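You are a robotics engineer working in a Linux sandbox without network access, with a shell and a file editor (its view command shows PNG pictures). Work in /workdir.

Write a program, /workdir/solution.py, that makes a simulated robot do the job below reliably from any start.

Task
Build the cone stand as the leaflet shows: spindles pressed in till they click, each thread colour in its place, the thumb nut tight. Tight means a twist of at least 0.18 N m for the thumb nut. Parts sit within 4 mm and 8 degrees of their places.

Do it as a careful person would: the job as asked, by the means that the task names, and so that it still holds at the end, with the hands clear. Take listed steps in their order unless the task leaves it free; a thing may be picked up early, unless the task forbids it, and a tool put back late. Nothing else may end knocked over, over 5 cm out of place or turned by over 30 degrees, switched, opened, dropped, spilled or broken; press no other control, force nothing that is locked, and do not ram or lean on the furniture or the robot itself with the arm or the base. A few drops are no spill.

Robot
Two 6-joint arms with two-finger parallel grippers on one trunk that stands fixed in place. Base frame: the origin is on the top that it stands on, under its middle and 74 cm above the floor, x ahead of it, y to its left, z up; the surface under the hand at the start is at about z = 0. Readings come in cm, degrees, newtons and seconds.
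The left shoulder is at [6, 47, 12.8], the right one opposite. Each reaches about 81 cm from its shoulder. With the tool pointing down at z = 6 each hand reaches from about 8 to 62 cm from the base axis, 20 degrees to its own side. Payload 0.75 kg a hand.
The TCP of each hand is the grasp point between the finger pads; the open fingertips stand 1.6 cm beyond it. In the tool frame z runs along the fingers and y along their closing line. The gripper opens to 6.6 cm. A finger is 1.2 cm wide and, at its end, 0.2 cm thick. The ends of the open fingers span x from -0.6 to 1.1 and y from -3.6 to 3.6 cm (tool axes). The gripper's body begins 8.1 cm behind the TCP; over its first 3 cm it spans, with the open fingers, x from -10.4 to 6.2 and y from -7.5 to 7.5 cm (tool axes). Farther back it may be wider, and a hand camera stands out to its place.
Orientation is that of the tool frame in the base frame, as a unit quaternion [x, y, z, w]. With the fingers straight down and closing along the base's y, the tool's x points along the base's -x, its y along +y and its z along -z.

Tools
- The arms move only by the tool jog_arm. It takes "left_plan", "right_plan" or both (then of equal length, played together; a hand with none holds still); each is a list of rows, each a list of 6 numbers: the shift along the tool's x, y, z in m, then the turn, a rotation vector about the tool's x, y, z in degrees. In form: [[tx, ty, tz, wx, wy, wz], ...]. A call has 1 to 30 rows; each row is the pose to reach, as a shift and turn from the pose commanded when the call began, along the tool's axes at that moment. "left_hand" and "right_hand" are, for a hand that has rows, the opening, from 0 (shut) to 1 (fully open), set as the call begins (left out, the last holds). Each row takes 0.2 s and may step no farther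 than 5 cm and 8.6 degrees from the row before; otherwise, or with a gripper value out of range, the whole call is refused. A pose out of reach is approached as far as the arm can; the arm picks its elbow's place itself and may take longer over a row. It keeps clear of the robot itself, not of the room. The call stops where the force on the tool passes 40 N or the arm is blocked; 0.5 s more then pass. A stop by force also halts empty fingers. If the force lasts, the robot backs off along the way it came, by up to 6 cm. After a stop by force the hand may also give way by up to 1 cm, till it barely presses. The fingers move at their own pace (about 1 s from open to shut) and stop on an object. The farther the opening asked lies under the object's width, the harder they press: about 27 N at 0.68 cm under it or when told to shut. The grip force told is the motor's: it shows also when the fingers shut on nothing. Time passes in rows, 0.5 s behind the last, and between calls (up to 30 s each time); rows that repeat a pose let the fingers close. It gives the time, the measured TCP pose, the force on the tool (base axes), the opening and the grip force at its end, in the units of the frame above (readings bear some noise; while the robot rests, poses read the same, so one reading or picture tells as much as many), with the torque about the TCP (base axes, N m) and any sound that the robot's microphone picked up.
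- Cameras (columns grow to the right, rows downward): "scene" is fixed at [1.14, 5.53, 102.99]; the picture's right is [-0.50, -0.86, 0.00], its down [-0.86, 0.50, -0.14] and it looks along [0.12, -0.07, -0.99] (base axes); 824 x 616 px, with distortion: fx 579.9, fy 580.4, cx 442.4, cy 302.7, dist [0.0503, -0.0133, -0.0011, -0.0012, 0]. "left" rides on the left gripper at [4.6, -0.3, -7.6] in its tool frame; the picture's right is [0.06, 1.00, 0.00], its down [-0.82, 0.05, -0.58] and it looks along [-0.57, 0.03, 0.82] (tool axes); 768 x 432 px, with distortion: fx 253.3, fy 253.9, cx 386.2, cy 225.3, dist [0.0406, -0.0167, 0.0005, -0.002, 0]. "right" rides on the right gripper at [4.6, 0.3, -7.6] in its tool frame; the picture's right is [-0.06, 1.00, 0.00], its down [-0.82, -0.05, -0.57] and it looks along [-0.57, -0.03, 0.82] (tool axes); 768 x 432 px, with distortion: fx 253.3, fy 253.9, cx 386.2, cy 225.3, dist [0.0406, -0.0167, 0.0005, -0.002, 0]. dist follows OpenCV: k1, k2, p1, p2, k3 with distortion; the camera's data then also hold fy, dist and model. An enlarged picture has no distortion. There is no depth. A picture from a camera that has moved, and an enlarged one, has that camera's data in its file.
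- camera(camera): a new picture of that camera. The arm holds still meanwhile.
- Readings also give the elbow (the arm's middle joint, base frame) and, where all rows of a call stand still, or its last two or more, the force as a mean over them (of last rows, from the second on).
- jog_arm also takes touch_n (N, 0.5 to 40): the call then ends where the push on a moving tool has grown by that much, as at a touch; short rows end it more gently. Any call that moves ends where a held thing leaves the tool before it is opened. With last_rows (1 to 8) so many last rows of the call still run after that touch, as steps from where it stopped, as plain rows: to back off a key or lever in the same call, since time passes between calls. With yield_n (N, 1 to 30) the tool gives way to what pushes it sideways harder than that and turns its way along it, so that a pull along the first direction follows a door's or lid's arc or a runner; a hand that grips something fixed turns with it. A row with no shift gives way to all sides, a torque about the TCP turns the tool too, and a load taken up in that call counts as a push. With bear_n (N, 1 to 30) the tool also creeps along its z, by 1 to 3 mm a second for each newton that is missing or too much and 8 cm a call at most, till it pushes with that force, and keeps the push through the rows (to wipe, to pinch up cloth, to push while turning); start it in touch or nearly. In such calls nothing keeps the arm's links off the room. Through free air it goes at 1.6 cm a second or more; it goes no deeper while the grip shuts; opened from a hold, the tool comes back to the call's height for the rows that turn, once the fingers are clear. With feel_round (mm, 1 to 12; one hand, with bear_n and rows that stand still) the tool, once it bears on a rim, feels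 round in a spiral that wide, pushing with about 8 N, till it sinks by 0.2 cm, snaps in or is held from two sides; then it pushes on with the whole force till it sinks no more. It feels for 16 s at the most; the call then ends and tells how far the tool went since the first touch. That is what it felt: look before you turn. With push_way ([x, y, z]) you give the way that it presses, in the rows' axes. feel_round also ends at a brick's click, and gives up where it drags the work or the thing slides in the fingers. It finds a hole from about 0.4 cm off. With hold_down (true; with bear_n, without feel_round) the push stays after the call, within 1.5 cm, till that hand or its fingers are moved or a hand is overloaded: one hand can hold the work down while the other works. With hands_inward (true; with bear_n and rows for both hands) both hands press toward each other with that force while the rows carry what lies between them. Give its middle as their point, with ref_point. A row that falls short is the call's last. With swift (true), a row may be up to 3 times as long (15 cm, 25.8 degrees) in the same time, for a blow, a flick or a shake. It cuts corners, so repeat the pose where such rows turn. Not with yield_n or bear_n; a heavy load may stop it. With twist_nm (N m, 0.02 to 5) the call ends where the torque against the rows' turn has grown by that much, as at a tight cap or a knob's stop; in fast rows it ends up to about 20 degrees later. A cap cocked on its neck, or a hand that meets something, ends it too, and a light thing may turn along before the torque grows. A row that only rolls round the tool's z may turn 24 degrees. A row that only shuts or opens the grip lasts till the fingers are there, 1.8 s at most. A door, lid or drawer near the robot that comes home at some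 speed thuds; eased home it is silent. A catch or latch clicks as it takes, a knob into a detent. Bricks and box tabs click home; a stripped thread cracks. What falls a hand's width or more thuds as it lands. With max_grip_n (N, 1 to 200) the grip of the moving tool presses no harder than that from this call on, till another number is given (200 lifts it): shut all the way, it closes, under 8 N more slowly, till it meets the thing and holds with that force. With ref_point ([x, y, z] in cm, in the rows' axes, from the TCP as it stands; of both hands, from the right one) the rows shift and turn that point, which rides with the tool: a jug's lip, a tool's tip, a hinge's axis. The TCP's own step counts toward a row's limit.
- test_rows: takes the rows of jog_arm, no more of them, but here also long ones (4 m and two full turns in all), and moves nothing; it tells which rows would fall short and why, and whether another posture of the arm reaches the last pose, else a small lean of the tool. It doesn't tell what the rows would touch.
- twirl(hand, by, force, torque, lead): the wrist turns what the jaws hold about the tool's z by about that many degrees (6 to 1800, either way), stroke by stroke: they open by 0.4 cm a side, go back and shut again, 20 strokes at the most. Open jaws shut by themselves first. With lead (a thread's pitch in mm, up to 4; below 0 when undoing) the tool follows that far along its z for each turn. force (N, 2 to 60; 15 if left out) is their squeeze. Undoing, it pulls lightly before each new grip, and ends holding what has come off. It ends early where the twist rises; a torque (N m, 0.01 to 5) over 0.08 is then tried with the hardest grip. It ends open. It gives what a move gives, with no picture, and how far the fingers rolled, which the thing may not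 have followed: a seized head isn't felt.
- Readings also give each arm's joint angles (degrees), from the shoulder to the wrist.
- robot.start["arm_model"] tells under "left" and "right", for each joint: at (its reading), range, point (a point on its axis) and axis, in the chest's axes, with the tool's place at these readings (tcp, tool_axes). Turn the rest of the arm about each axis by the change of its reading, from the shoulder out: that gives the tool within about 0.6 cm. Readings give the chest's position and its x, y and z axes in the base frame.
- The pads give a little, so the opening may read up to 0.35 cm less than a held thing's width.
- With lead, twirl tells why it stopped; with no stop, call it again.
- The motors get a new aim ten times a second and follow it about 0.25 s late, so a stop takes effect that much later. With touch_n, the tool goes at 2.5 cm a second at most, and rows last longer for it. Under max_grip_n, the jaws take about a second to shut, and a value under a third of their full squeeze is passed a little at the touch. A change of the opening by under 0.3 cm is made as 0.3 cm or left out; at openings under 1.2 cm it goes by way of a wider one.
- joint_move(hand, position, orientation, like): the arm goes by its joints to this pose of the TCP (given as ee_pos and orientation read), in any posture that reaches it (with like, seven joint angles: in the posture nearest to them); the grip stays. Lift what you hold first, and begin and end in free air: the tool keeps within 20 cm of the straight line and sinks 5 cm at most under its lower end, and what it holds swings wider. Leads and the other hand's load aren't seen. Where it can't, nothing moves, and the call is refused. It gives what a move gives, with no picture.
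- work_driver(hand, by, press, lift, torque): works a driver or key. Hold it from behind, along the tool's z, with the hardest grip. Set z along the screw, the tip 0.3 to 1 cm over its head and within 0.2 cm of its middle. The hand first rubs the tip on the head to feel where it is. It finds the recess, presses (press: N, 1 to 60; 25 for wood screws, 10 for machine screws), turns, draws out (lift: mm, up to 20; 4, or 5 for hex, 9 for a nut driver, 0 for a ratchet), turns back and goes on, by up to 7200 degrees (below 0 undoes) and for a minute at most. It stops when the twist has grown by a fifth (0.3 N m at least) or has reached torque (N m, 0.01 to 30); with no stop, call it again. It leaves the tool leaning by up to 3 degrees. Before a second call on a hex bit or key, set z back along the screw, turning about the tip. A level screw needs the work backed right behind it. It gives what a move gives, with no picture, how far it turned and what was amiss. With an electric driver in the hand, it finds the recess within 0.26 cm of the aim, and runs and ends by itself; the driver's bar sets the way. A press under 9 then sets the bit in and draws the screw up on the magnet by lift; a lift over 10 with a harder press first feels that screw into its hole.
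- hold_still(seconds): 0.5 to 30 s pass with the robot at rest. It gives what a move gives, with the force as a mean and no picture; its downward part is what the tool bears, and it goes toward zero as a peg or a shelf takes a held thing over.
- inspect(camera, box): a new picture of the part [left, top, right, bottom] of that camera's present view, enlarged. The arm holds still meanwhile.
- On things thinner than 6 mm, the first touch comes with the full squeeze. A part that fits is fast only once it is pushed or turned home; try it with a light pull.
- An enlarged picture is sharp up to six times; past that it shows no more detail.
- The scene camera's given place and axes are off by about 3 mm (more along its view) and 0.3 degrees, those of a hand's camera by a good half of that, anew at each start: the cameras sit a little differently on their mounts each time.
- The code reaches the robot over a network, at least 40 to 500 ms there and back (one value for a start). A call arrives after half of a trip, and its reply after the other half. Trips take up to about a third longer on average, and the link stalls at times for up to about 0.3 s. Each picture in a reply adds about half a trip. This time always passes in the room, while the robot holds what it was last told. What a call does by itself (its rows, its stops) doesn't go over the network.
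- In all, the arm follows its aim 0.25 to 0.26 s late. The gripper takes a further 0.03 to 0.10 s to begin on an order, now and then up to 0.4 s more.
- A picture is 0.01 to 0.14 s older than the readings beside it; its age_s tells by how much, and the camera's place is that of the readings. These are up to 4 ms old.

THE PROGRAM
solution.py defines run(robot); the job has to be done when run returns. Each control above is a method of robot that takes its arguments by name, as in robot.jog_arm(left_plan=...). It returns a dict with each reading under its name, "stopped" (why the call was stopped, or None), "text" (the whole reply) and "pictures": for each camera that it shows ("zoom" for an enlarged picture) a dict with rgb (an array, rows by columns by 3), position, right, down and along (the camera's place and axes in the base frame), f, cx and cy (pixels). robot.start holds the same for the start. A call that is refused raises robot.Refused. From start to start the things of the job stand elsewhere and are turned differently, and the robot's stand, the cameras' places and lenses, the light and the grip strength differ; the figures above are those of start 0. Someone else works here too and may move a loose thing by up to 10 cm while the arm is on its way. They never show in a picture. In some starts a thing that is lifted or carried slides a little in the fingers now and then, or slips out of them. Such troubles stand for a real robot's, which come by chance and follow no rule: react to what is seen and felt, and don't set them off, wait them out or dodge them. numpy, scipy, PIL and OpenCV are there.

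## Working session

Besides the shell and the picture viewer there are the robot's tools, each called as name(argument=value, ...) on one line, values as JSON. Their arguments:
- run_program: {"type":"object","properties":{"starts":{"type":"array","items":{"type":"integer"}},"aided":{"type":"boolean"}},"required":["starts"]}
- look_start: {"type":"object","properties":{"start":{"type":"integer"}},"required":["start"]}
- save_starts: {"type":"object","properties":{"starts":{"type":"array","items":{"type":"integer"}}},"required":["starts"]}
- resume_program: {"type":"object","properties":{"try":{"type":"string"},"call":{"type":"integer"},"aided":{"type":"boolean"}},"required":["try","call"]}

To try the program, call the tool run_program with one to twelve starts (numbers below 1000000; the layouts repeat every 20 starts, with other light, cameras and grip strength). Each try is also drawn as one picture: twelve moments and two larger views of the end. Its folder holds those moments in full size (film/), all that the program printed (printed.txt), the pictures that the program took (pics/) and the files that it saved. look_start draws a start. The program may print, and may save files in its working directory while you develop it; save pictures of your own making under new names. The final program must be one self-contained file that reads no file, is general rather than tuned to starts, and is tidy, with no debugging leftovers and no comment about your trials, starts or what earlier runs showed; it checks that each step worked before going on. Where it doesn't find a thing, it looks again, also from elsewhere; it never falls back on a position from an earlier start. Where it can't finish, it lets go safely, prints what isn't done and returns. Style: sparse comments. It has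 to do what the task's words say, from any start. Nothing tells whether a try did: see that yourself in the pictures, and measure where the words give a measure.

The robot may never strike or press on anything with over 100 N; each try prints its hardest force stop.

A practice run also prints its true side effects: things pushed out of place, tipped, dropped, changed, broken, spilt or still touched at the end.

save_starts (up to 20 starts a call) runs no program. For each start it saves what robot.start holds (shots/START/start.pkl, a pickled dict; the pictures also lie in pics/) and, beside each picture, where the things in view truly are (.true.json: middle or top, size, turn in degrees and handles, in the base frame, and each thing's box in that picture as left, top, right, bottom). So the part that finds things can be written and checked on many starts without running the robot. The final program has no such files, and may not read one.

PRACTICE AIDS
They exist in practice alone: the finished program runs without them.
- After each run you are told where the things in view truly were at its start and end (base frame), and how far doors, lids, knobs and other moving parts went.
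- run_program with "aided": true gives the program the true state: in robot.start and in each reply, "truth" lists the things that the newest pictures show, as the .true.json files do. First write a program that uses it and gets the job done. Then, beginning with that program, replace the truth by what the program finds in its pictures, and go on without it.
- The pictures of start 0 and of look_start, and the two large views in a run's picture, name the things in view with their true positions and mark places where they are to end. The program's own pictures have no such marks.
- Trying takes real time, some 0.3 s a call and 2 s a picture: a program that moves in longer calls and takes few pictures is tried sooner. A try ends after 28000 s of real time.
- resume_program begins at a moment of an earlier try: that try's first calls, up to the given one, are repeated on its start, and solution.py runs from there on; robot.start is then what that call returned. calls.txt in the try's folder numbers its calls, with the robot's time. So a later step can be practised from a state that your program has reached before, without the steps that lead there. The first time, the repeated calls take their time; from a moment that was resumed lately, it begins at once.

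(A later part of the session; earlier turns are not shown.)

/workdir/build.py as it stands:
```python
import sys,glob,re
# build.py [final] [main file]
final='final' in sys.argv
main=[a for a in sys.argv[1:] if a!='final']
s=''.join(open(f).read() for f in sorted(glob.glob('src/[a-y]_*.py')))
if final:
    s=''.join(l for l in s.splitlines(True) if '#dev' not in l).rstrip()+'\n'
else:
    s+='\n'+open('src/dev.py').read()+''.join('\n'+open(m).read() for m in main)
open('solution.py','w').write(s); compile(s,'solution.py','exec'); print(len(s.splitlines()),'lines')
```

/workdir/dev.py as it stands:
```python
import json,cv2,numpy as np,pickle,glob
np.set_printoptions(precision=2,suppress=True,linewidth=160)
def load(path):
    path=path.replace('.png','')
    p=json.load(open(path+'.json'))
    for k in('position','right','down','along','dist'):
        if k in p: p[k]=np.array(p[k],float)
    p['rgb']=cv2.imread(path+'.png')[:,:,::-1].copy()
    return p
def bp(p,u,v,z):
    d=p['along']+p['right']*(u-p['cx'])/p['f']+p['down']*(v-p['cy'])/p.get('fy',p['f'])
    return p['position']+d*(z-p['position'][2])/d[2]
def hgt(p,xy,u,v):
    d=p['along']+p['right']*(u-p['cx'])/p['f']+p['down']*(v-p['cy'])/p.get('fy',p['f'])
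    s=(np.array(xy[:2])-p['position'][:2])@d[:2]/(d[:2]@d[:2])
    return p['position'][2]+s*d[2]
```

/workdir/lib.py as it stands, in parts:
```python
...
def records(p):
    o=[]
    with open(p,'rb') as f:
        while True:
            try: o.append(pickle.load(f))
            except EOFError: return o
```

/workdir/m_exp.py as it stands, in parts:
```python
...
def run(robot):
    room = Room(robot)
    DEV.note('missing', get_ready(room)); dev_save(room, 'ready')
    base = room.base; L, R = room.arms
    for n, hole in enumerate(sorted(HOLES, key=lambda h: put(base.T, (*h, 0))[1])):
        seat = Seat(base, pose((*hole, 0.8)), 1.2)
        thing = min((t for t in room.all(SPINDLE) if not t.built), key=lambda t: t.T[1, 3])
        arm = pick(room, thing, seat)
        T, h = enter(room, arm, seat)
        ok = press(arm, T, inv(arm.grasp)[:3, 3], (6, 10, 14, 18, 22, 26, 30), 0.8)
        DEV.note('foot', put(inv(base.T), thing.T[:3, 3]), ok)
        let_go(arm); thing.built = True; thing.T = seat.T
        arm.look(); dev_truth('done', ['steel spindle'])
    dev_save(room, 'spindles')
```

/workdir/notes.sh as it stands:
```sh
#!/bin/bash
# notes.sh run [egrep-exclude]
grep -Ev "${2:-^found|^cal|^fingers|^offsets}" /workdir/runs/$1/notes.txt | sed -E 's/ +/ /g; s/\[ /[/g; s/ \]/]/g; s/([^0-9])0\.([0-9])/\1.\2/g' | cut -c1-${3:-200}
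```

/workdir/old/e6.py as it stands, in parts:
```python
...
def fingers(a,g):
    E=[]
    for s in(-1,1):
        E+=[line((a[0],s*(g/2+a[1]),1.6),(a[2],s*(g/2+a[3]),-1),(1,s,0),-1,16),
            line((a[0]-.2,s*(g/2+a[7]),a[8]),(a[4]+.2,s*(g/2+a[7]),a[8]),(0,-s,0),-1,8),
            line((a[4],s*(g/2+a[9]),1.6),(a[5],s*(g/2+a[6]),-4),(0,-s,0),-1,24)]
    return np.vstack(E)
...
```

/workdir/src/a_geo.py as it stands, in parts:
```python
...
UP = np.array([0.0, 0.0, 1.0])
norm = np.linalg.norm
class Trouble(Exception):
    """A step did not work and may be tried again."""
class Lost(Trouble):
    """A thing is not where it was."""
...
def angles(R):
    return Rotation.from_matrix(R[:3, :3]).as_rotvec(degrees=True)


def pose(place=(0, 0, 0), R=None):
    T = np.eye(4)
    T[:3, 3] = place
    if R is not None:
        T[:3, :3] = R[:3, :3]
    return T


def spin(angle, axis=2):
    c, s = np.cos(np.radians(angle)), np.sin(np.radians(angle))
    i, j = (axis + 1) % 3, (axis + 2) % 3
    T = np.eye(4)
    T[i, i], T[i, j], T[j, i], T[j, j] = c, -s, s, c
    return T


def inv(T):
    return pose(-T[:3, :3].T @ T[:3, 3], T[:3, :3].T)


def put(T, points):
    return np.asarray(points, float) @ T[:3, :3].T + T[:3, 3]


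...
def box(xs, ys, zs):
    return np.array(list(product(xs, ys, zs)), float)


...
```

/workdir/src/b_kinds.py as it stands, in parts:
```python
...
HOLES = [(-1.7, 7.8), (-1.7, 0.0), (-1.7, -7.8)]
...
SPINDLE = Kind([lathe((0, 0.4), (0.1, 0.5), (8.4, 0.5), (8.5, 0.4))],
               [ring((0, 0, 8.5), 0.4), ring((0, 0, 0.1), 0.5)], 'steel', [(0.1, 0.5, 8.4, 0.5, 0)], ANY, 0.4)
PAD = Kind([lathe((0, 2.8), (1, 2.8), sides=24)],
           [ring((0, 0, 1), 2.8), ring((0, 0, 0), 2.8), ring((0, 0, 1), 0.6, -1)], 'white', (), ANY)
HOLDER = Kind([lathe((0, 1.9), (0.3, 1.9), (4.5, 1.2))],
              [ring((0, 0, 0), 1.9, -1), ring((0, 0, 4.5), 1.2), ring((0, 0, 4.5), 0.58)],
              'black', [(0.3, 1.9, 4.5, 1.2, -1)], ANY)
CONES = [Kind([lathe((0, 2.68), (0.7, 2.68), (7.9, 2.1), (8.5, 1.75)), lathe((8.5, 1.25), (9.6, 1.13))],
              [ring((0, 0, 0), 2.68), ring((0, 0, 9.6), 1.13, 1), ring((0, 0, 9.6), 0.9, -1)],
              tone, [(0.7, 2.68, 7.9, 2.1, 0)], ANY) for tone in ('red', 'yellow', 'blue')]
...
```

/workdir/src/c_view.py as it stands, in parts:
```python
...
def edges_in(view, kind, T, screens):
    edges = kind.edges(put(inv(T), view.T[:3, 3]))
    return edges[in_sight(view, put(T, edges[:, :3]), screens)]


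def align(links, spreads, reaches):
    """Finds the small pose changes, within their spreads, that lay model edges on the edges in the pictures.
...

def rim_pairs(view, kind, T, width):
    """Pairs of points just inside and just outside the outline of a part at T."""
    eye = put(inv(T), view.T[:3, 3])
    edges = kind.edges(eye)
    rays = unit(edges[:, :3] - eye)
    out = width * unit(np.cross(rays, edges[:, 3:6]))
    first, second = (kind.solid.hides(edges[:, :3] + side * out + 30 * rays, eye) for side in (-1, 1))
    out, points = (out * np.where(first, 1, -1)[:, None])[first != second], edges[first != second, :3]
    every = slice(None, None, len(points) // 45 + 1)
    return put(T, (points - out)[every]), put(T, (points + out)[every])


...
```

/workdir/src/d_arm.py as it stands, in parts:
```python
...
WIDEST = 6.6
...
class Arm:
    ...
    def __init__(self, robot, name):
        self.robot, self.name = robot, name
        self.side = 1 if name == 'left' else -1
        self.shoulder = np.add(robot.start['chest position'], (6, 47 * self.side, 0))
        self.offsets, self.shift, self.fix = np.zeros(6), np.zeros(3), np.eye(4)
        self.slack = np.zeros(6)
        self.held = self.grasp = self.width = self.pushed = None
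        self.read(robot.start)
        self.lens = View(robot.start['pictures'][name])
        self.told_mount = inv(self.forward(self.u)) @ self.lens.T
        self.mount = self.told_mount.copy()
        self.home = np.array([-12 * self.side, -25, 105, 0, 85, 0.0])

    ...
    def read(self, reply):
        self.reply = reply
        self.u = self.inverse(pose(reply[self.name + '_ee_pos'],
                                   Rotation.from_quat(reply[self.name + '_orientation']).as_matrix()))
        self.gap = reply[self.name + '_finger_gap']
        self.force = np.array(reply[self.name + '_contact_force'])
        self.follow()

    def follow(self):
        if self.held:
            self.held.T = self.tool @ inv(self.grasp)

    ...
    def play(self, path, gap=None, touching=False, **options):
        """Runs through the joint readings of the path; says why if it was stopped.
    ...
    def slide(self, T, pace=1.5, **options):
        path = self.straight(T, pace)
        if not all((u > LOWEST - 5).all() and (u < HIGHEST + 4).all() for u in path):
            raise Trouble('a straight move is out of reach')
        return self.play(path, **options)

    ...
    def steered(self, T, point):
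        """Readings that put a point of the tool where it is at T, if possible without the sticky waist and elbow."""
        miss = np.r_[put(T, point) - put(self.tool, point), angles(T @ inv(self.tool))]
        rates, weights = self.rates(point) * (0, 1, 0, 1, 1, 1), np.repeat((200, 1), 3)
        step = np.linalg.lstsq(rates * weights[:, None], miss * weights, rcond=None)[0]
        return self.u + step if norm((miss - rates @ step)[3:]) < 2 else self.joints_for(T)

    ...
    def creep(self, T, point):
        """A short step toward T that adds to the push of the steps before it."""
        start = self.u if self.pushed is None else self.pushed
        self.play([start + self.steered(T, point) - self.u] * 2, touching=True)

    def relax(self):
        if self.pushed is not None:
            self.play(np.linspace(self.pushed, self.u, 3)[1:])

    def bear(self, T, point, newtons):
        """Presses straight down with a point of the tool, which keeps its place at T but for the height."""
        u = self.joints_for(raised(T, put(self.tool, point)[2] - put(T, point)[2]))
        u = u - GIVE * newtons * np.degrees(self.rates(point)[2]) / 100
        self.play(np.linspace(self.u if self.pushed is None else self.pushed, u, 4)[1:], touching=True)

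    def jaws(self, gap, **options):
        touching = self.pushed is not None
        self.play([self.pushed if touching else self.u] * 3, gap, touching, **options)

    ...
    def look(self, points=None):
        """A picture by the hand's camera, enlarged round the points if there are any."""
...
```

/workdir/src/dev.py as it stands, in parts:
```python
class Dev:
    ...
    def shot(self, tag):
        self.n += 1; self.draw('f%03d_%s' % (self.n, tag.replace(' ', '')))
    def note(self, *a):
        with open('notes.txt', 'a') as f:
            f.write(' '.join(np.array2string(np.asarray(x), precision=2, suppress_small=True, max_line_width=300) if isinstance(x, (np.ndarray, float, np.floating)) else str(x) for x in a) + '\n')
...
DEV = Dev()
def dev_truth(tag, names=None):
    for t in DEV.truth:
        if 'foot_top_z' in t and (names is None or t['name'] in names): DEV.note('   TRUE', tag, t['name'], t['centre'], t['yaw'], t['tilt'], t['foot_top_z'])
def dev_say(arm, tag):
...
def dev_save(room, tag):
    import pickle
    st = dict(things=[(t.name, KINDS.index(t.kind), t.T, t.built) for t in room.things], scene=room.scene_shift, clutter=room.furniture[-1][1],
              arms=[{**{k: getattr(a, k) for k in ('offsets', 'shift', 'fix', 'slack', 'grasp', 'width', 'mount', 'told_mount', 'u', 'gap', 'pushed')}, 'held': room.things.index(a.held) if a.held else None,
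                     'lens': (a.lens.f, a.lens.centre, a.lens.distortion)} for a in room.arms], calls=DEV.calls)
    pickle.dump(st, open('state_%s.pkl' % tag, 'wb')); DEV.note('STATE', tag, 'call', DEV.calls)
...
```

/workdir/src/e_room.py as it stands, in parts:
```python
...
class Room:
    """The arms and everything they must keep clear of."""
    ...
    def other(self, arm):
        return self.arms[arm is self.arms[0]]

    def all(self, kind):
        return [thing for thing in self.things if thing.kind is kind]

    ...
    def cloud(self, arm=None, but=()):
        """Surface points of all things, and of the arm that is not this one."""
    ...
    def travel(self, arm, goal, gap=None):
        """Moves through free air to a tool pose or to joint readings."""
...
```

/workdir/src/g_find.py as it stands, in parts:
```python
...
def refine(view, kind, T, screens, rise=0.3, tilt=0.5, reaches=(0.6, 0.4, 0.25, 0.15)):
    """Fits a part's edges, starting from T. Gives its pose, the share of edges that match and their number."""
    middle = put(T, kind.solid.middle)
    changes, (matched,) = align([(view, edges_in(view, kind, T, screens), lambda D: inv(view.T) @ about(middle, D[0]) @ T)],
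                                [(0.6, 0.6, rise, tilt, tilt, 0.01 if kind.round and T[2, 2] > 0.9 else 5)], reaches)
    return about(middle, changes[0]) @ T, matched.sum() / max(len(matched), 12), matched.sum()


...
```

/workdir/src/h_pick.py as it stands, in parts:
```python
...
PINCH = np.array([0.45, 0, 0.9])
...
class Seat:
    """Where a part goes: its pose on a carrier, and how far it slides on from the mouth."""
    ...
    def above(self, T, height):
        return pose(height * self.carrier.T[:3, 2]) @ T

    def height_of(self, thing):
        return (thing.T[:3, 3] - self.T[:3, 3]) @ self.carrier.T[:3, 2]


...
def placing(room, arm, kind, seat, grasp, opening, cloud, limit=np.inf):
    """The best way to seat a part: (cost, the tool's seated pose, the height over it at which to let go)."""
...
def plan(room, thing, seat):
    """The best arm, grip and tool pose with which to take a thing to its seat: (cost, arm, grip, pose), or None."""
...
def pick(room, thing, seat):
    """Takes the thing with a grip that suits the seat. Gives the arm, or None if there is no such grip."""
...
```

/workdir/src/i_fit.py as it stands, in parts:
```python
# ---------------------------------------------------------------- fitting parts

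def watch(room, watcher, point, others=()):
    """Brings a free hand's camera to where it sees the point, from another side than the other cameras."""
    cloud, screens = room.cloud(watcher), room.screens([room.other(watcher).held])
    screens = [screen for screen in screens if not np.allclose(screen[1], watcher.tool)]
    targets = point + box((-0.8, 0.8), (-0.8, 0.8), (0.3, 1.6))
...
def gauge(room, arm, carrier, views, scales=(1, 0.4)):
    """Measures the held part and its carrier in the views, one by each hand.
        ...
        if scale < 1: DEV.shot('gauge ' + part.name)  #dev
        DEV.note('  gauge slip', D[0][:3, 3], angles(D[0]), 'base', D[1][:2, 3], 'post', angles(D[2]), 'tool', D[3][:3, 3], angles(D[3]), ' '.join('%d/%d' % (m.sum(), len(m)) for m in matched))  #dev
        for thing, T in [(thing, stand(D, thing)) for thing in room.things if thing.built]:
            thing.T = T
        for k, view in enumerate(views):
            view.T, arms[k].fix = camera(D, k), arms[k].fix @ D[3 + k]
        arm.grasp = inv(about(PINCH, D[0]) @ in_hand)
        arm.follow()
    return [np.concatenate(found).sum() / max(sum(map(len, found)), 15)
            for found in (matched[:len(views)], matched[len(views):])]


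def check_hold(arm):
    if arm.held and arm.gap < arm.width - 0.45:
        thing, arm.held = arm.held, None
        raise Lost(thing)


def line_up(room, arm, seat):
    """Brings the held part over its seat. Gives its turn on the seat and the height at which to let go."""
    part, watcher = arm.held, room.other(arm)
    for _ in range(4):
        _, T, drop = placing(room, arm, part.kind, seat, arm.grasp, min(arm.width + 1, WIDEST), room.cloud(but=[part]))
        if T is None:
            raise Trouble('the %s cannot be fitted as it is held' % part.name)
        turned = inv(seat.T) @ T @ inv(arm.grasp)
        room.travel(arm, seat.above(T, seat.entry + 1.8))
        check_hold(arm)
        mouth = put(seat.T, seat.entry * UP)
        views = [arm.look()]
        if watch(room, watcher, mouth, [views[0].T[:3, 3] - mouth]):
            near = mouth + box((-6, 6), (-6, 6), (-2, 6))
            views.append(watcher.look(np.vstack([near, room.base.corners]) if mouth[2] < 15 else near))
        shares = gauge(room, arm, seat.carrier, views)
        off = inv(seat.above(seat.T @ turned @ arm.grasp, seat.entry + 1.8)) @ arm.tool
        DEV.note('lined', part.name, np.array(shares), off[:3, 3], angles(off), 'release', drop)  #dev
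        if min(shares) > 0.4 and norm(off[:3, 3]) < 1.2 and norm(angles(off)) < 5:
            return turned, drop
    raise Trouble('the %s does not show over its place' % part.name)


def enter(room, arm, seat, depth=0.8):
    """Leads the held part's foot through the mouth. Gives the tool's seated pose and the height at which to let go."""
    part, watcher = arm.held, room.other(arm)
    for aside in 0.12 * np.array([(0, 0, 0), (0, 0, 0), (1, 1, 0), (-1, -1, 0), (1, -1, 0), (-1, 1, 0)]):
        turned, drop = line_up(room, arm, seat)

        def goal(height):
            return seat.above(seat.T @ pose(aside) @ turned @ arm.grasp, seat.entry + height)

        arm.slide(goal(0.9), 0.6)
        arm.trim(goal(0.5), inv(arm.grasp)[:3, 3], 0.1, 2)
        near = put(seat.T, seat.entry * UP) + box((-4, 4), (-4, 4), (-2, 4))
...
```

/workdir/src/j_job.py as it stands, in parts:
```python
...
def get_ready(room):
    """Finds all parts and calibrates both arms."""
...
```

View /tmp/m.jpg

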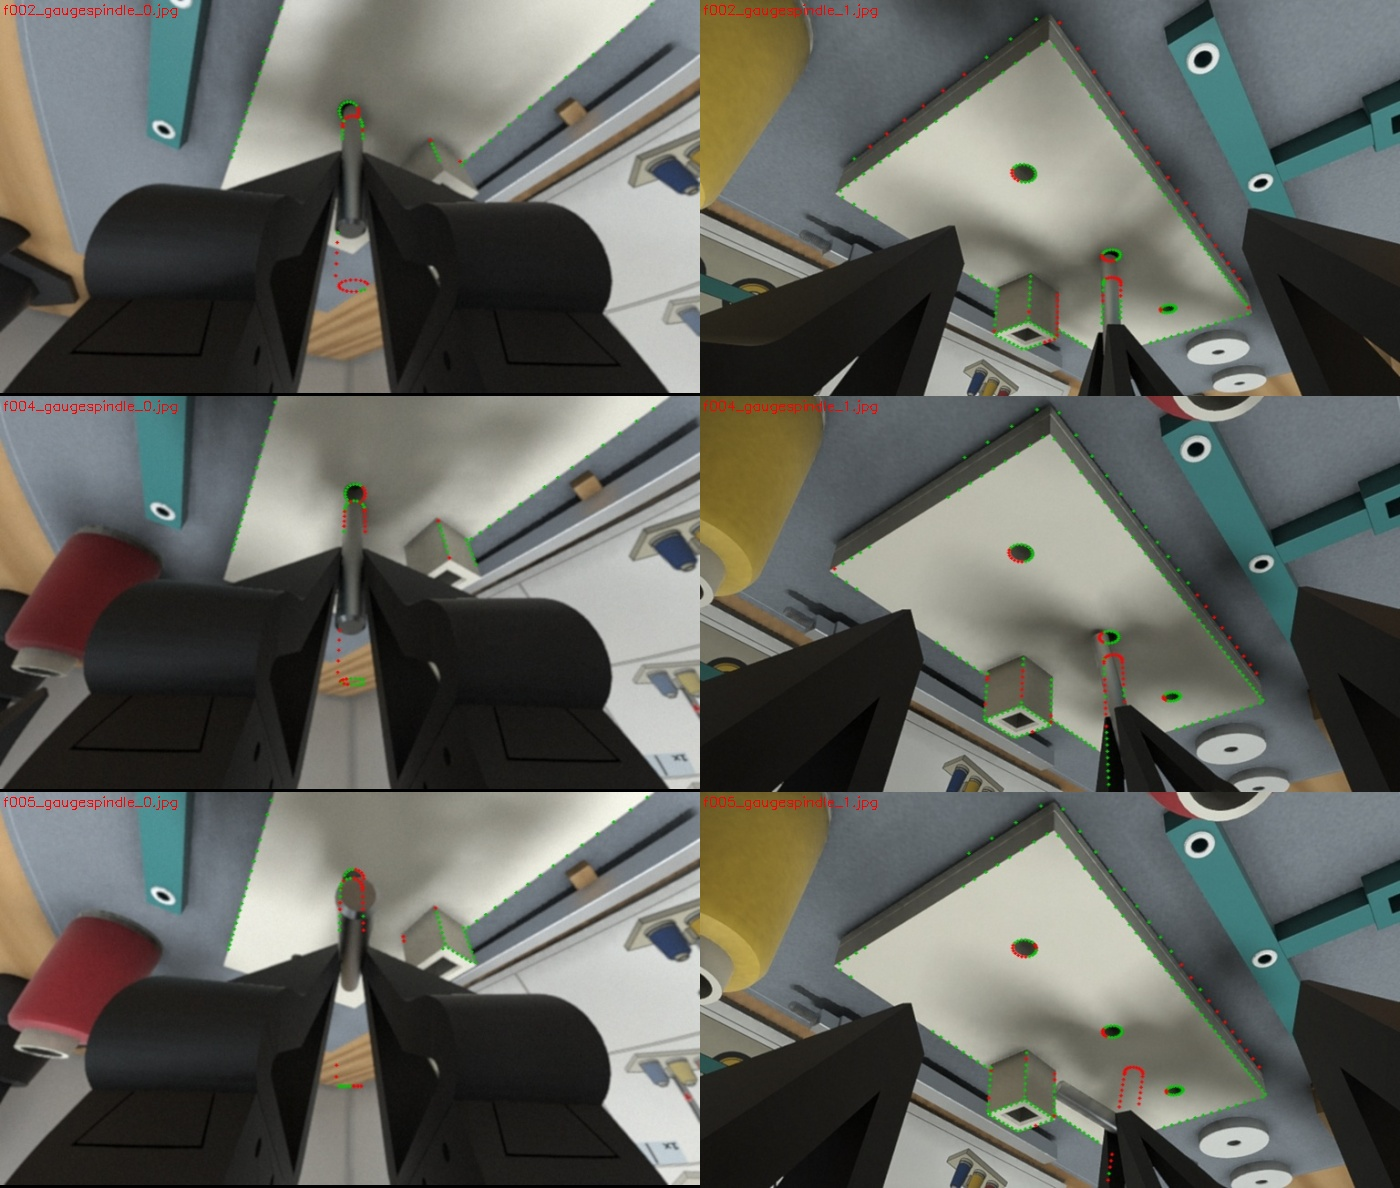

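```bash
cd /workdir; cat lib.py | head -30; cat > t13.py <<'E'
from lib import *
for r in ('015_start19','015_start5'):
    for rep,aside,log,F,lead in list(records('runs/%s/taps.pkl'%r))[:22]:
        h=log[:,0]; cmd=h[0]-0.25*np.arange(len(h))
        print(rep,' '.join('%5.2f'%x for x in h[-6:]),'| lead',' '.join('%4.2f'%x for x in (h-cmd)[-5:]),'Fz %.1f'%F[2])
E
python3 t13.py; ./notes.sh 015_start19 | grep lined | head -4;  ./notes.sh 015_start5 | grep lined | head -4
```

```text
import glob,json,pickle,time
from dev import load
for _f in sorted(glob.glob('/workdir/src/[a-y]_*.py'))+['/workdir/src/dev.py']: exec(compile(open(_f).read(),_f,'exec'))
np.set_printoptions(precision=2,suppress=True,linewidth=170)
def truth(i):
    tr=json.load(open(f'shots/{i}/pics/000_scene.true.json')); return tr if isinstance(tr,list) else tr['things']
def records(p):
    o=[]
    with open(p,'rb') as f:
        while True:
            try: o.append(pickle.load(f))
            except EOFError: return o
0  0.97  0.48  0.02 -0.08 -0.08 -0.09 | lead -0.24 -0.45 -0.30 -0.05 0.19 Fz 5.3
0  0.32  0.24 -0.03 -0.29 -0.30 -0.44 | lead 0.22 0.20 0.19 0.43 0.54 Fz 3.6
0  0.18 -0.09 -0.09 -0.30 -0.31 -0.33 | lead 0.45 0.70 0.73 0.97 1.20 Fz 3.7
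0  0.61  0.47  0.15 -0.02 -0.28 -0.45 | lead 0.64 0.57 0.64 0.64 0.71 Fz 3.5
0  0.36  0.28 -0.01 -0.22 -0.32 -0.36 | lead 0.95 0.91 0.95 1.09 1.31 Fz 4.0
1 -0.02 -0.11 -0.24 -0.38 -0.39 -0.51 | lead -0.14 -0.02 0.09 0.34 0.47 Fz 7.0
1  0.18  0.14 -0.03 -0.08 -0.26 -0.50 | lead 0.28 0.36 0.57 0.64 0.65 Fz 4.6
1  0.33 -0.01 -0.02 -0.07 | lead 0.00 -0.09 0.15 0.35 Fz 0.7
1  0.25 -0.00 -0.22 -0.33 -0.37 -0.54 | lead 0.58 0.61 0.75 0.96 1.03 Fz 7.0
1  0.35  0.23  0.01 -0.26 -0.30 -0.55 | lead 0.26 0.29 0.26 0.47 0.47 Fz 3.9
2  0.37  0.21  0.06 -0.06 -0.15 -0.20 | lead 0.09 0.19 0.32 0.48 0.68 Fz 3.4
2  0.03  0.04 -0.20 -0.27 -0.37 -0.54 | lead 0.72 0.73 0.91 1.06 1.14 Fz 5.1
2  0.66  0.46  0.22 -0.01 -0.02 -0.03 | lead 0.36 0.38 0.40 0.64 0.88 Fz 4.9
2  0.37 -0.03 -0.08 -0.23 -0.31 -0.42 | lead 0.45 0.65 0.75 0.92 1.05 Fz 3.3
2  0.35  0.11  0.09 -0.04 -0.04 -0.05 | lead 0.56 0.79 0.91 1.16 1.40 Fz 5.0
3  0.85  0.68  0.09 -0.18 -0.22 -0.25 | lead 0.35 0.02 -0.00 0.21 0.42 Fz 3.7
3  0.56  0.20  0.11 -0.01 -0.02 -0.02 | lead 0.11 0.27 0.39 0.63 0.88 Fz 6.7
3  0.53  0.48  0.43  0.01  0.01  0.00 | lead 0.20 0.40 0.23 0.48 0.72 Fz 4.5
3  0.43  0.06  0.00 -0.11 -0.13 -0.33 | lead 0.67 0.86 1.00 1.23 1.28 Fz 2.1
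3  0.57  0.20  0.26 -0.08 -0.07 -0.07 | lead 0.13 0.44 0.35 0.61 0.86 Fz 5.0
4  0.57  0.47 -0.06 -0.20 -0.32 -0.46 | lead 0.47 0.19 0.30 0.43 0.54 Fz 4.9
4  0.55  0.28 -0.11 -0.17 -0.32 -0.46 | lead 0.33 0.19 0.38 0.48 0.59 Fz 4.9
0  0.44  0.32  0.05 -0.12 -0.36 -0.42 | lead 0.25 0.23 0.31 0.32 0.51 Fz 3.9
0  0.30 -0.00 -0.08 -0.27 -0.39 -0.59 | lead 0.23 0.41 0.47 0.60 0.65 Fz 4.5
0  0.42  0.42  0.18 -0.04 -0.01 -0.01 | lead 0.24 0.25 0.29 0.57 0.82 Fz 7.5
0  0.41  0.33  0.05  0.01 -0.03 | lead 0.00 0.17 0.15 0.36 0.56 Fz 4.1
0  0.49  0.47  0.34  0.02 -0.03 -0.01 | lead 0.23 0.35 0.28 0.48 0.74 Fz 5.6
1  0.29 -0.08 -0.12 -0.30 -0.37 -0.49 | lead 0.07 0.27 0.34 0.53 0.66 Fz 3.5
1  0.34  0.35  0.29 -0.04 -0.04 -0.05 | lead 0.26 0.45 0.37 0.62 0.86 Fz 4.2
1  0.48  0.31  0.14 -0.06 -0.06 -0.09 | lead 0.54 0.61 0.67 0.92 1.14 Fz 6.9
1  0.46  0.48  0.17 -0.05 -0.06 -0.07 | lead 0.51 0.45 0.48 0.72 0.96 Fz 6.4
1  0.47  0.43  0.10 -0.07 -0.07 -0.06 | lead 0.21 0.13 0.22 0.47 0.72 Fz 7.4
2  0.65  0.45  0.32  0.09  0.09  0.07 | lead 0.17 0.29 0.31 0.56 0.79 Fz 7.7
2  0.41  0.34  0.20  0.07  0.06  0.04 | lead 0.18 0.29 0.41 0.65 0.87 Fz 7.9
2  0.56  0.56  0.43  0.05  0.06  0.02 | lead 0.25 0.37 0.23 0.49 0.70 Fz 6.6
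2  0.49  0.37  0.21  0.01  0.01  0.01 | lead 0.13 0.22 0.27 0.52 0.77 Fz 6.6
2  0.51  0.48  0.22  0.07  0.05  0.05 | lead 0.22 0.21 0.31 0.55 0.80 Fz 7.6
3  0.24 -0.04 -0.22 -0.29 -0.39 -0.56 | lead 0.07 0.15 0.32 0.47 0.55 Fz 7.6
3  0.23  0.07 -0.02 -0.21 -0.32 -0.55 | lead 0.14 0.31 0.36 0.50 0.52 Fz 4.9
3  0.16 -0.00 -0.24 -0.37 -0.38 -0.51 | lead 0.13 0.14 0.26 0.51 0.63 Fz 4.0
3  0.39  0.06 -0.11 -0.29 -0.31 -0.54 | lead 0.11 0.19 0.26 0.49 0.51 Fz 5.6
3  0.44  0.29  0.01  0.03  0.02 | lead 0.00 0.09 0.07 0.34 0.58 Fz 6.2
4  0.28  0.08 -0.03 -0.21 -0.33 -0.41 | lead 0.00 0.15 0.21 0.34 0.51 Fz 4.9
4  0.37  0.18  0.02 -0.20 -0.39 -0.56 | lead 0.06 0.15 0.18 0.24 0.32 Fz 3.9
lined spindle [.78 .81] [.08 .2 .25] [1.4 1.07 0.] release 0.
lined spindle [.84 .76] [.16 -.07 -.14] [-.36 -.06 .01] release 0.
lined spindle [.66 .74] [-.5 -.03 -.38] [.19 3.97 -.19] release 0.
lined spindle [.79 .84] [.02 .02 .12] [-.51 3.09 .18] release 0.
lined spindle [.9 .8] [-.3 .5 .21] [1.44 1.63 .31] release 0.
lined spindle [.88 .77] [.2 -.1 .07] [-.16 -1.79 .17] release 0.
lined spindle [.81 .78] [.19 -.1 .01] [-0. 3.77 .25] release 0.
lined spindle [.87 .77] [-.1 .18 -.37] [-.31 3.41 .35] release 0.
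```

```bash
cd /workdir; python3 - <<'E'
import re
s=open('src/i_fit.py').read()
i=s.index('def check_hold'); 
head=s[:i]
head=head.replace('''    return [np.concatenate(found).sum() / max(sum(map(len, found)), 15)
            for found in (matched[:len(views)], matched[len(views):])]
''','''    return share_of(matched[:len(views)]), share_of(matched[len(views):])


def find_in_hand(room, arm, views):
    """Looks for the held part wherever it may have slid or swung between the fingers."""
    part, screens, pinch = arm.held, room.screens([arm.held]), arm.tool @ pose(PINCH)
    slips = box((0, -0.8, 0.8, -1.6, 1.6), (0, -10, 10, -22, 22, -40, 40, -60, 60), (0, 0.8, 1.6, 2.4, -0.8))
    best = 0, part.T
    for x, swing, z in sorted(slips, key=lambda slip: norm(slip * (1, 0.06, 0.6)))[:130]:
        M = spin(swing, 1) @ pose((x, 0, z)) @ inv(pinch) @ part.T
        links = [(view, edges_in(view, part.kind, pinch @ M, screens), lambda D, view=view: inv(view.T) @ pinch @ D[0] @ M)
                 for view in views]
        D, matched = align(links, [(0.4, 0.06, 0.4, 0.7, 5, 0.7)], (0.6, 0.35, 0.2, 0.1))
        if share_of(matched) > best[0] + 0.03:
            best = share_of(matched), pinch @ D[0] @ M
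        if best[0] > 0.75:
            break
    DEV.note('  in hand', best[0], (inv(pinch) @ best[1] @ inv(part.T) @ pinch)[:3, 3], angles(inv(pinch) @ best[1] @ inv(part.T) @ pinch))  #dev
    arm.grasp = inv(best[1]) @ arm.tool
    arm.follow()
''')
tail='''def check_hold(arm):
    if arm.held and arm.gap < arm.width - 0.6:
        thing, arm.held = arm.held, None
        raise Lost(thing)


def line_up(room, arm, seat):
    """Brings the held part over its seat. Gives its turn on the seat and the height at which to let go."""
    part, watcher = arm.held, room.other(arm)
    for _ in range(4):
        _, T, drop = placing(room, arm, part.kind, seat, arm.grasp, min(arm.width + 1, WIDEST), room.cloud(but=[part]))
        if T is None:
            raise Trouble('the %s cannot be fitted as it is held' % part.name)
        turned = inv(seat.T) @ T @ inv(arm.grasp)
        room.travel(arm, seat.above(T, seat.entry + STANDOFF))
        check_hold(arm)
        mouth = put(seat.T, seat.entry * UP)
        watched = watch(room, watcher, mouth, [put(arm.tool, arm.mount[:3, 3]) - mouth])
        views = [arm.look()]
        if watched:
            near = mouth + box((-6, 6), (-6, 6), (-2, 6))
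            views.append(watcher.look(np.vstack([near, room.base.corners]) if mouth[2] < 15 else near))
        shares = gauge(room, arm, seat.carrier, views)
        if shares[1] < 0.4:
            raise Lost(room.base)
        if shares[0] < 0.6:
            find_in_hand(room, arm, views)
            shares = gauge(room, arm, seat.carrier, views, (0.4,))
        off = inv(seat.above(seat.T @ turned @ arm.grasp, seat.entry + STANDOFF)) @ arm.tool
        DEV.note('lined', part.name, np.array(shares), off[:3, 3], angles(off), 'release', drop)  #dev
        if shares[0] > 0.45 and norm(off[:3, 3]) < 1.6 and norm(angles(off)) < 5:
            return turned, drop
    raise Trouble('the %s does not show over its place' % part.name)


class Insertion:
    """A held part on its way into its seat. Heights count from the mouth."""

    def __init__(self, arm, seat, turned, drop):
        self.arm, self.seat, self.turned, self.drop = arm, seat, turned, drop
        self.foot, self.aside = inv(arm.grasp)[:3, 3], np.zeros(3)

    def goal(self, height):
        return self.seat.above(self.seat.T @ pose(self.aside) @ self.turned @ self.arm.grasp, self.seat.entry + height)

    @property
    def height(self):
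        return self.seat.height_of(self.arm.held) - self.seat.entry

    def sink(self, depth, step=0.25):
        """Lets the part down in steps till it is that deep or stalls."""
        stalls = 0
        while self.height > -depth and stalls < (2 if self.height < 0.2 else 4):
            before = self.height
            self.arm.creep(self.goal(max(before - step, -depth - 0.25)), self.foot)
            check_hold(self.arm)
            stalls = stalls + 1 if self.height > before - min(0.1, 0.3 * step) else 0
        DEV.note('  sunk', self.height, put(inv(self.seat.T), self.arm.held.T[:3, 3])[:2], 'Fz', self.arm.force[2])  #dev

    def rise(self):
        for _ in range(2):
            if self.height < 0.25:
                self.arm.play([self.arm.steered(self.goal(0.5), self.foot)] * 2)

    def press(self, forces, depth):
        """Presses down ever harder till it clicks or is that deep."""
        for newtons in forces:
            self.arm.bear(self.goal(self.height), self.foot, newtons)
            DEV.note('  press', newtons, self.height, put(inv(self.seat.T), self.arm.held.T[:3, 3])[:2], 'Fz', self.arm.force[2])  #dev
            if self.arm.clicked or self.arm.reply['stopped'] or self.height < -depth:
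                break


def enter(room, arm, seat, depth):
    """Taps the held part's foot on the mouth, a little aside each time, till it sinks in that deep."""
    for attempt in range(7):
        insertion = Insertion(arm, seat, *line_up(room, arm, seat))
        arm.slide(insertion.goal(0.8), 0.6)
        for tap in range(3):
            insertion.aside = put(spin(137 * (3 * attempt + tap)), (0.06 + 0.02 * attempt, 0, 0)) * (tap > 0)
            insertion.sink(depth + 0.2)
            if insertion.height < -depth:
                insertion.aside = np.zeros(3)
                return insertion
            insertion.rise()
        arm.slide(insertion.goal(STANDOFF), 0.8)
    raise Trouble('the %s does not go in' % arm.held.name)


def let_go(arm, back=4):
    thing, arm.held = arm.held, None
    arm.relax()
    arm.jaws(min(arm.width + 1.1, WIDEST))
    arm.slide(arm.tool @ pose((0, 0, -back)), 1.0)
    return thing
'''
open('src/i_fit.py','w').write(head.replace('''fitting parts

''','''fitting parts

STANDOFF = 2.2


''',1)+tail)
s=open('src/c_view.py').read()
s=s.replace('''def rim_pairs''','''def share_of(matched):
    return sum(map(np.sum, matched)) / max(sum(map(len, matched)), 14)


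def rim_pairs''')
open('src/c_view.py','w').write(s)
s=open('src/d_arm.py').read()
s=s.replace('''        self.held = self.grasp = self.width = self.pushed = None
''','''        self.held = self.grasp = self.width = self.pushed = None
        self.clicked = False
''').replace('''        self.force = np.array(reply[self.name + '_contact_force'])
''','''        self.force = np.array(reply[self.name + '_contact_force'])
        self.clicked |= any(sound in reply.get('text', '') for sound in ('snap', 'click'))
''')
open('src/d_arm.py','w').write(s)
E
cat > m_job.py <<'E'
def measure(room, arm, thing, tag=''):
    view = arm.look()
    T, share, n = refine(view, thing.kind, thing.T, room.screens([thing]), 0.3, 2, (0.5, 0.3, 0.2, 0.1))
    DEV.shot('after ' + thing.name)
    DEV.note('after', thing.name, share, n, put(inv(room.base.T), T[:3, 3]), 'tilt', angles(T @ inv(thing.T)))
    for t in DEV.truth:
        if 'foot_top_z' in t and norm(np.array(t['centre'][:2]) - T[:2, 3]) < 2: DEV.note('   TRUE', t['name'], t['centre'], t['tilt'], t['foot_top_z'])

def best_pair(room, things, seat):
    plans = [(plan(room, t, seat), t) for t in things]
    return min((p for p in plans if p[0]), key=lambda p: p[0][0])[1]

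def do_spindles(room):
    base = room.base
    for hole in sorted(HOLES, key=lambda h: put(base.T, (*h, 0))[1]):
        seat = Seat(base, pose((*hole, 0.8)), 1.2)
        thing = best_pair(room, [t for t in room.all(SPINDLE) if not t.built], seat)
        arm = pick(room, thing, seat); arm.clicked = False
        ins = enter(room, arm, seat, 0.22)
        ins.press((4, 8, 12, 16, 20), 1.6)
        DEV.note('CLICK', arm.clicked)
        let_go(arm); thing.T, thing.built = seat.T, True
        measure(room, arm, thing)

def do_stack(room, kinds, height, drops):
    base = room.base
    for k in (1, 0, 2):
        spindle = min((t for t in room.all(SPINDLE)), key=lambda t: norm(t.T[:3, 3] - put(base.T, (*HOLES[k], 0))))
        rise = height - put(inv(base.T), spindle.T[:3, 3])[2]
        seat = Seat(spindle, pose((0, 0, rise)), 8.5 - rise, drops)
        thing = best_pair(room, [t for t in room.all(kinds[k]) if not t.built], seat)
        arm = pick(room, thing, seat)
        ins = enter(room, arm, seat, 0.5)
        ins.sink(seat.entry - ins.drop, 1.2)
        let_go(arm); thing.T, thing.built = seat.T, True
        measure(room, arm, thing)

@dev_guard
def run(robot):
    room = Room(robot); DEV.note('missing', get_ready(room)); dev_save(room, 'ready')
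    do_spindles(room); dev_save(room, 'spindles')
    do_stack(room, [PAD] * 3, 2, (0.3, 1.2, 2.2)); dev_save(room, 'pads')
    do_stack(room, [HOLDER] * 3, 3, (0.3, 1.2, 2.2)); dev_save(room, 'holders')
    do_stack(room, CONES, 3, (0.3, 1.2, 2.2)); dev_save(room, 'cones')
E
python3 build.py m_job.py
```

```text
1477 lines
```

run_program(starts=[19,5,3], aided=true)

```text
start 19: the program ran to its end; ended at 597 s after 454 calls; force stops 0; side effects: none; picture: runs/016_start19/film.png
truly, at the start (base frame, cm): cone stand base middle [33.2, -2.7, 3.3], turned -91.0 degrees; foam pad middle [46.4, 24.3, 1.0], turned -27.0 degrees; cone holder middle [16.0, -22.2, 2.9], turned 57.0 degrees; thread cone middle [32.1, -19.7, 5.4], turned -161.0 degrees; foam pad middle [29.2, 16.3, 1.1], turned -90.0 degrees; cone holder middle [23.5, -26.6, 2.9], turned -74.0 degrees; thread cone middle [43.1, -21.1, 5.4], turned -80.0 degrees; foam pad middle [35.5, 29.9, 1.1], turned -144.0 degrees; cone holder middle [16.7, -32.9, 2.9], turned 153.0 degrees; thread cone middle [30.5, -32.6, 5.4], turned 174.0 degrees; square mast middle [42.7, -1.8, 2.0], turned 14.0 degrees; thread guide bar middle [17.2, -2.2, 1.2], turned 90.0 degrees; steel spindle middle [19.7, 25.3, 5.4], turned 90.0 degrees; steel spindle middle [19.7, 20.5, 5.4], turned 90.0 degrees; steel spindle middle [19.7, 15.7, 5.4], turned 90.0 degrees; thumb nut middle [35.8, 13.5, 1.4], turned -105.0 degrees
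truly, at the end (base frame, cm): cone stand base middle [33.2, -2.7, 3.3], turned -92.0 degrees; foam pad middle [31.4, -2.6, 3.1], turned -63.0 degrees; cone holder middle [31.6, 5.2, 5.9], turned -8.0 degrees; thread cone middle [31.7, 5.3, 8.4], turned -143.0 degrees; foam pad middle [31.2, -10.4, 3.1], turned -60.0 degrees; cone holder middle [31.4, -2.5, 5.9], turned -60.0 degrees; thread cone middle [31.3, -2.4, 8.4], turned -54.0 degrees; cone holder middle [31.2, -10.3, 5.9], turned 171.0 degrees; thread cone middle [31.2, -10.3, 8.4], turned -150.0 degrees; square mast middle [42.7, -1.7, 2.0], turned 16.0 degrees; thread guide bar middle [17.2, -2.2, 1.2], turned 90.0 degrees; steel spindle middle [31.2, -10.3, 5.7], turned 106.0 degrees; steel spindle middle [31.4, -2.5, 5.7], turned 104.0 degrees; thumb nut middle [35.8, 13.5, 1.4], turned -105.0 degrees; cone stand board middle [29.2, -2.2, 0.7], turned -90.0 degrees; spindle block middle [19.7, 20.7, 1.9], turned -90.0 degrees

start 5: the program ran to its end; ended at 309 s after 196 calls; force stops 0; side effects: cs holder0 is still touched; picture: runs/016_start5/film.png
truly, at the start (base frame, cm): cone stand base middle [25.6, 0.3, 3.3], turned -90.0 degrees; foam pad middle [23.5, 27.8, 1.1], turned -90.0 degrees; cone holder middle [9.5, -19.3, 2.9], turned -122.0 degrees; thread cone middle [23.7, -18.2, 5.4], turned -90.0 degrees; foam pad middle [22.2, 18.8, 1.1], turned 18.0 degrees; cone holder middle [11.9, -26.8, 2.9], turned 8.0 degrees; thread cone middle [34.6, -18.6, 5.4], turned -117.0 degrees; foam pad middle [32.4, 23.9, 1.1], turned -139.0 degrees; cone holder middle [14.7, -33.7, 2.5], turned 41.0 degrees; thread cone middle [38.4, -30.2, 5.4], turned 51.0 degrees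; square mast middle [37.1, 0.8, 2.0], turned 30.0 degrees; thread guide bar middle [11.6, 0.3, 1.2], turned 90.0 degrees; steel spindle middle [14.0, 27.8, 5.4], turned 90.0 degrees; steel spindle middle [14.0, 23.0, 5.4], turned 90.0 degrees; steel spindle middle [14.1, 18.2, 5.4], turned 90.0 degrees; thumb nut middle [35.8, 15.6, 1.4], turned 150.0 degrees
truly, at the end (base frame, cm): cone stand base middle [25.6, 0.3, 3.3], turned -90.0 degrees; foam pad middle [24.7, 7.1, 5.3], turned -162.0 degrees; cone holder middle [14.5, -10.4, 18.1], turned -141.0 degrees; thread cone middle [23.7, -18.2, 5.4], turned -90.0 degrees; foam pad middle [23.9, -7.5, 3.1], turned -10.0 degrees; cone holder middle [11.9, -26.8, 2.9], turned 8.0 degrees; thread cone middle [34.6, -18.5, 5.4], turned -117.0 degrees; foam pad middle [23.8, 0.3, 3.1], turned -139.0 degrees; cone holder middle [14.7, -33.7, 2.5], turned 41.0 degrees; thread cone middle [38.4, -30.2, 5.4], turned 51.0 degrees; square mast middle [37.1, 0.8, 2.0], turned 7.0 degrees; thread guide bar middle [11.6, 0.3, 1.2], turned 90.0 degrees; steel spindle middle [23.8, -7.5, 5.7], turned 76.0 degrees; steel spindle middle [23.8, 0.3, 5.7], turned 119.0 degrees; thumb nut middle [35.8, 15.6, 1.4], turned 150.0 degrees; cone stand board middle [23.6, 0.3, 0.7], turned -90.0 degrees
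CRASH Trouble('the right arm did not get there: None')

start 3: the program ran to its end; ended at 433 s after 222 calls; force stops 0; side effects: cs holder2 is still touched; picture: runs/016_start3/film.png
truly, at the start (base frame, cm): cone stand base middle [36.2, -2.2, 3.3], turned -90.0 degrees; foam pad middle [35.9, 26.8, 1.1], turned 155.0 degrees; cone holder middle [28.5, -27.3, 2.9], turned 114.0 degrees; thread cone middle [32.0, -19.3, 5.4], turned -90.0 degrees; foam pad middle [34.9, 17.4, 1.1], turned -77.0 degrees; cone holder middle [11.8, -33.6, 2.3], turned 32.0 degrees; thread cone middle [38.9, -20.8, 5.4], turned 179.0 degrees; foam pad middle [44.5, 31.8, 0.8], turned 93.0 degrees; cone holder middle [31.7, -33.8, 2.9], turned -136.0 degrees; thread cone middle [41.2, -31.6, 5.4], turned 17.0 degrees; square mast middle [47.7, -1.8, 2.0], turned 39.0 degrees; thread guide bar middle [22.2, -2.2, 1.2], turned 90.0 degrees; steel spindle middle [24.7, 25.3, 5.4], turned 90.0 degrees; steel spindle middle [24.7, 20.5, 5.4], turned 90.0 degrees; steel spindle middle [24.7, 15.7, 5.4], turned 90.0 degrees; thumb nut middle [43.2, 16.3, 1.4], turned 90.0 degrees
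truly, at the end (base frame, cm): cone stand base middle [36.2, -2.2, 3.3], turned -90.0 degrees; cone holder middle [28.5, -27.3, 2.9], turned 114.0 degrees; thread cone middle [32.0, -19.3, 5.4], turned -90.0 degrees; foam pad middle [34.4, -2.2, 3.1], turned -45.0 degrees; cone holder middle [11.8, -33.6, 2.3], turned 32.0 degrees; thread cone middle [38.9, -20.8, 5.4], turned 179.0 degrees; foam pad middle [34.3, -9.9, 3.1], turned 19.0 degrees; cone holder middle [31.5, -5.7, 27.8], turned -106.0 degrees; thread cone middle [41.2, -31.6, 5.4], turned 17.0 degrees; square mast middle [47.7, -1.7, 2.0], turned 3.0 degrees; thread guide bar middle [22.2, -2.2, 1.2], turned 90.0 degrees; steel spindle middle [34.3, -9.8, 5.7], turned 72.0 degrees; steel spindle middle [34.4, -2.1, 5.7], turned 88.0 degrees; thumb nut middle [43.2, 16.3, 1.4], turned 90.0 degrees; cone stand board middle [34.2, -2.2, 0.7], turned -90.0 degrees; cone stand leaflet middle [62.2, -2.2, 13.3], turned -90.0 degrees
CRASH Trouble('the right arm did not get there: None')
```

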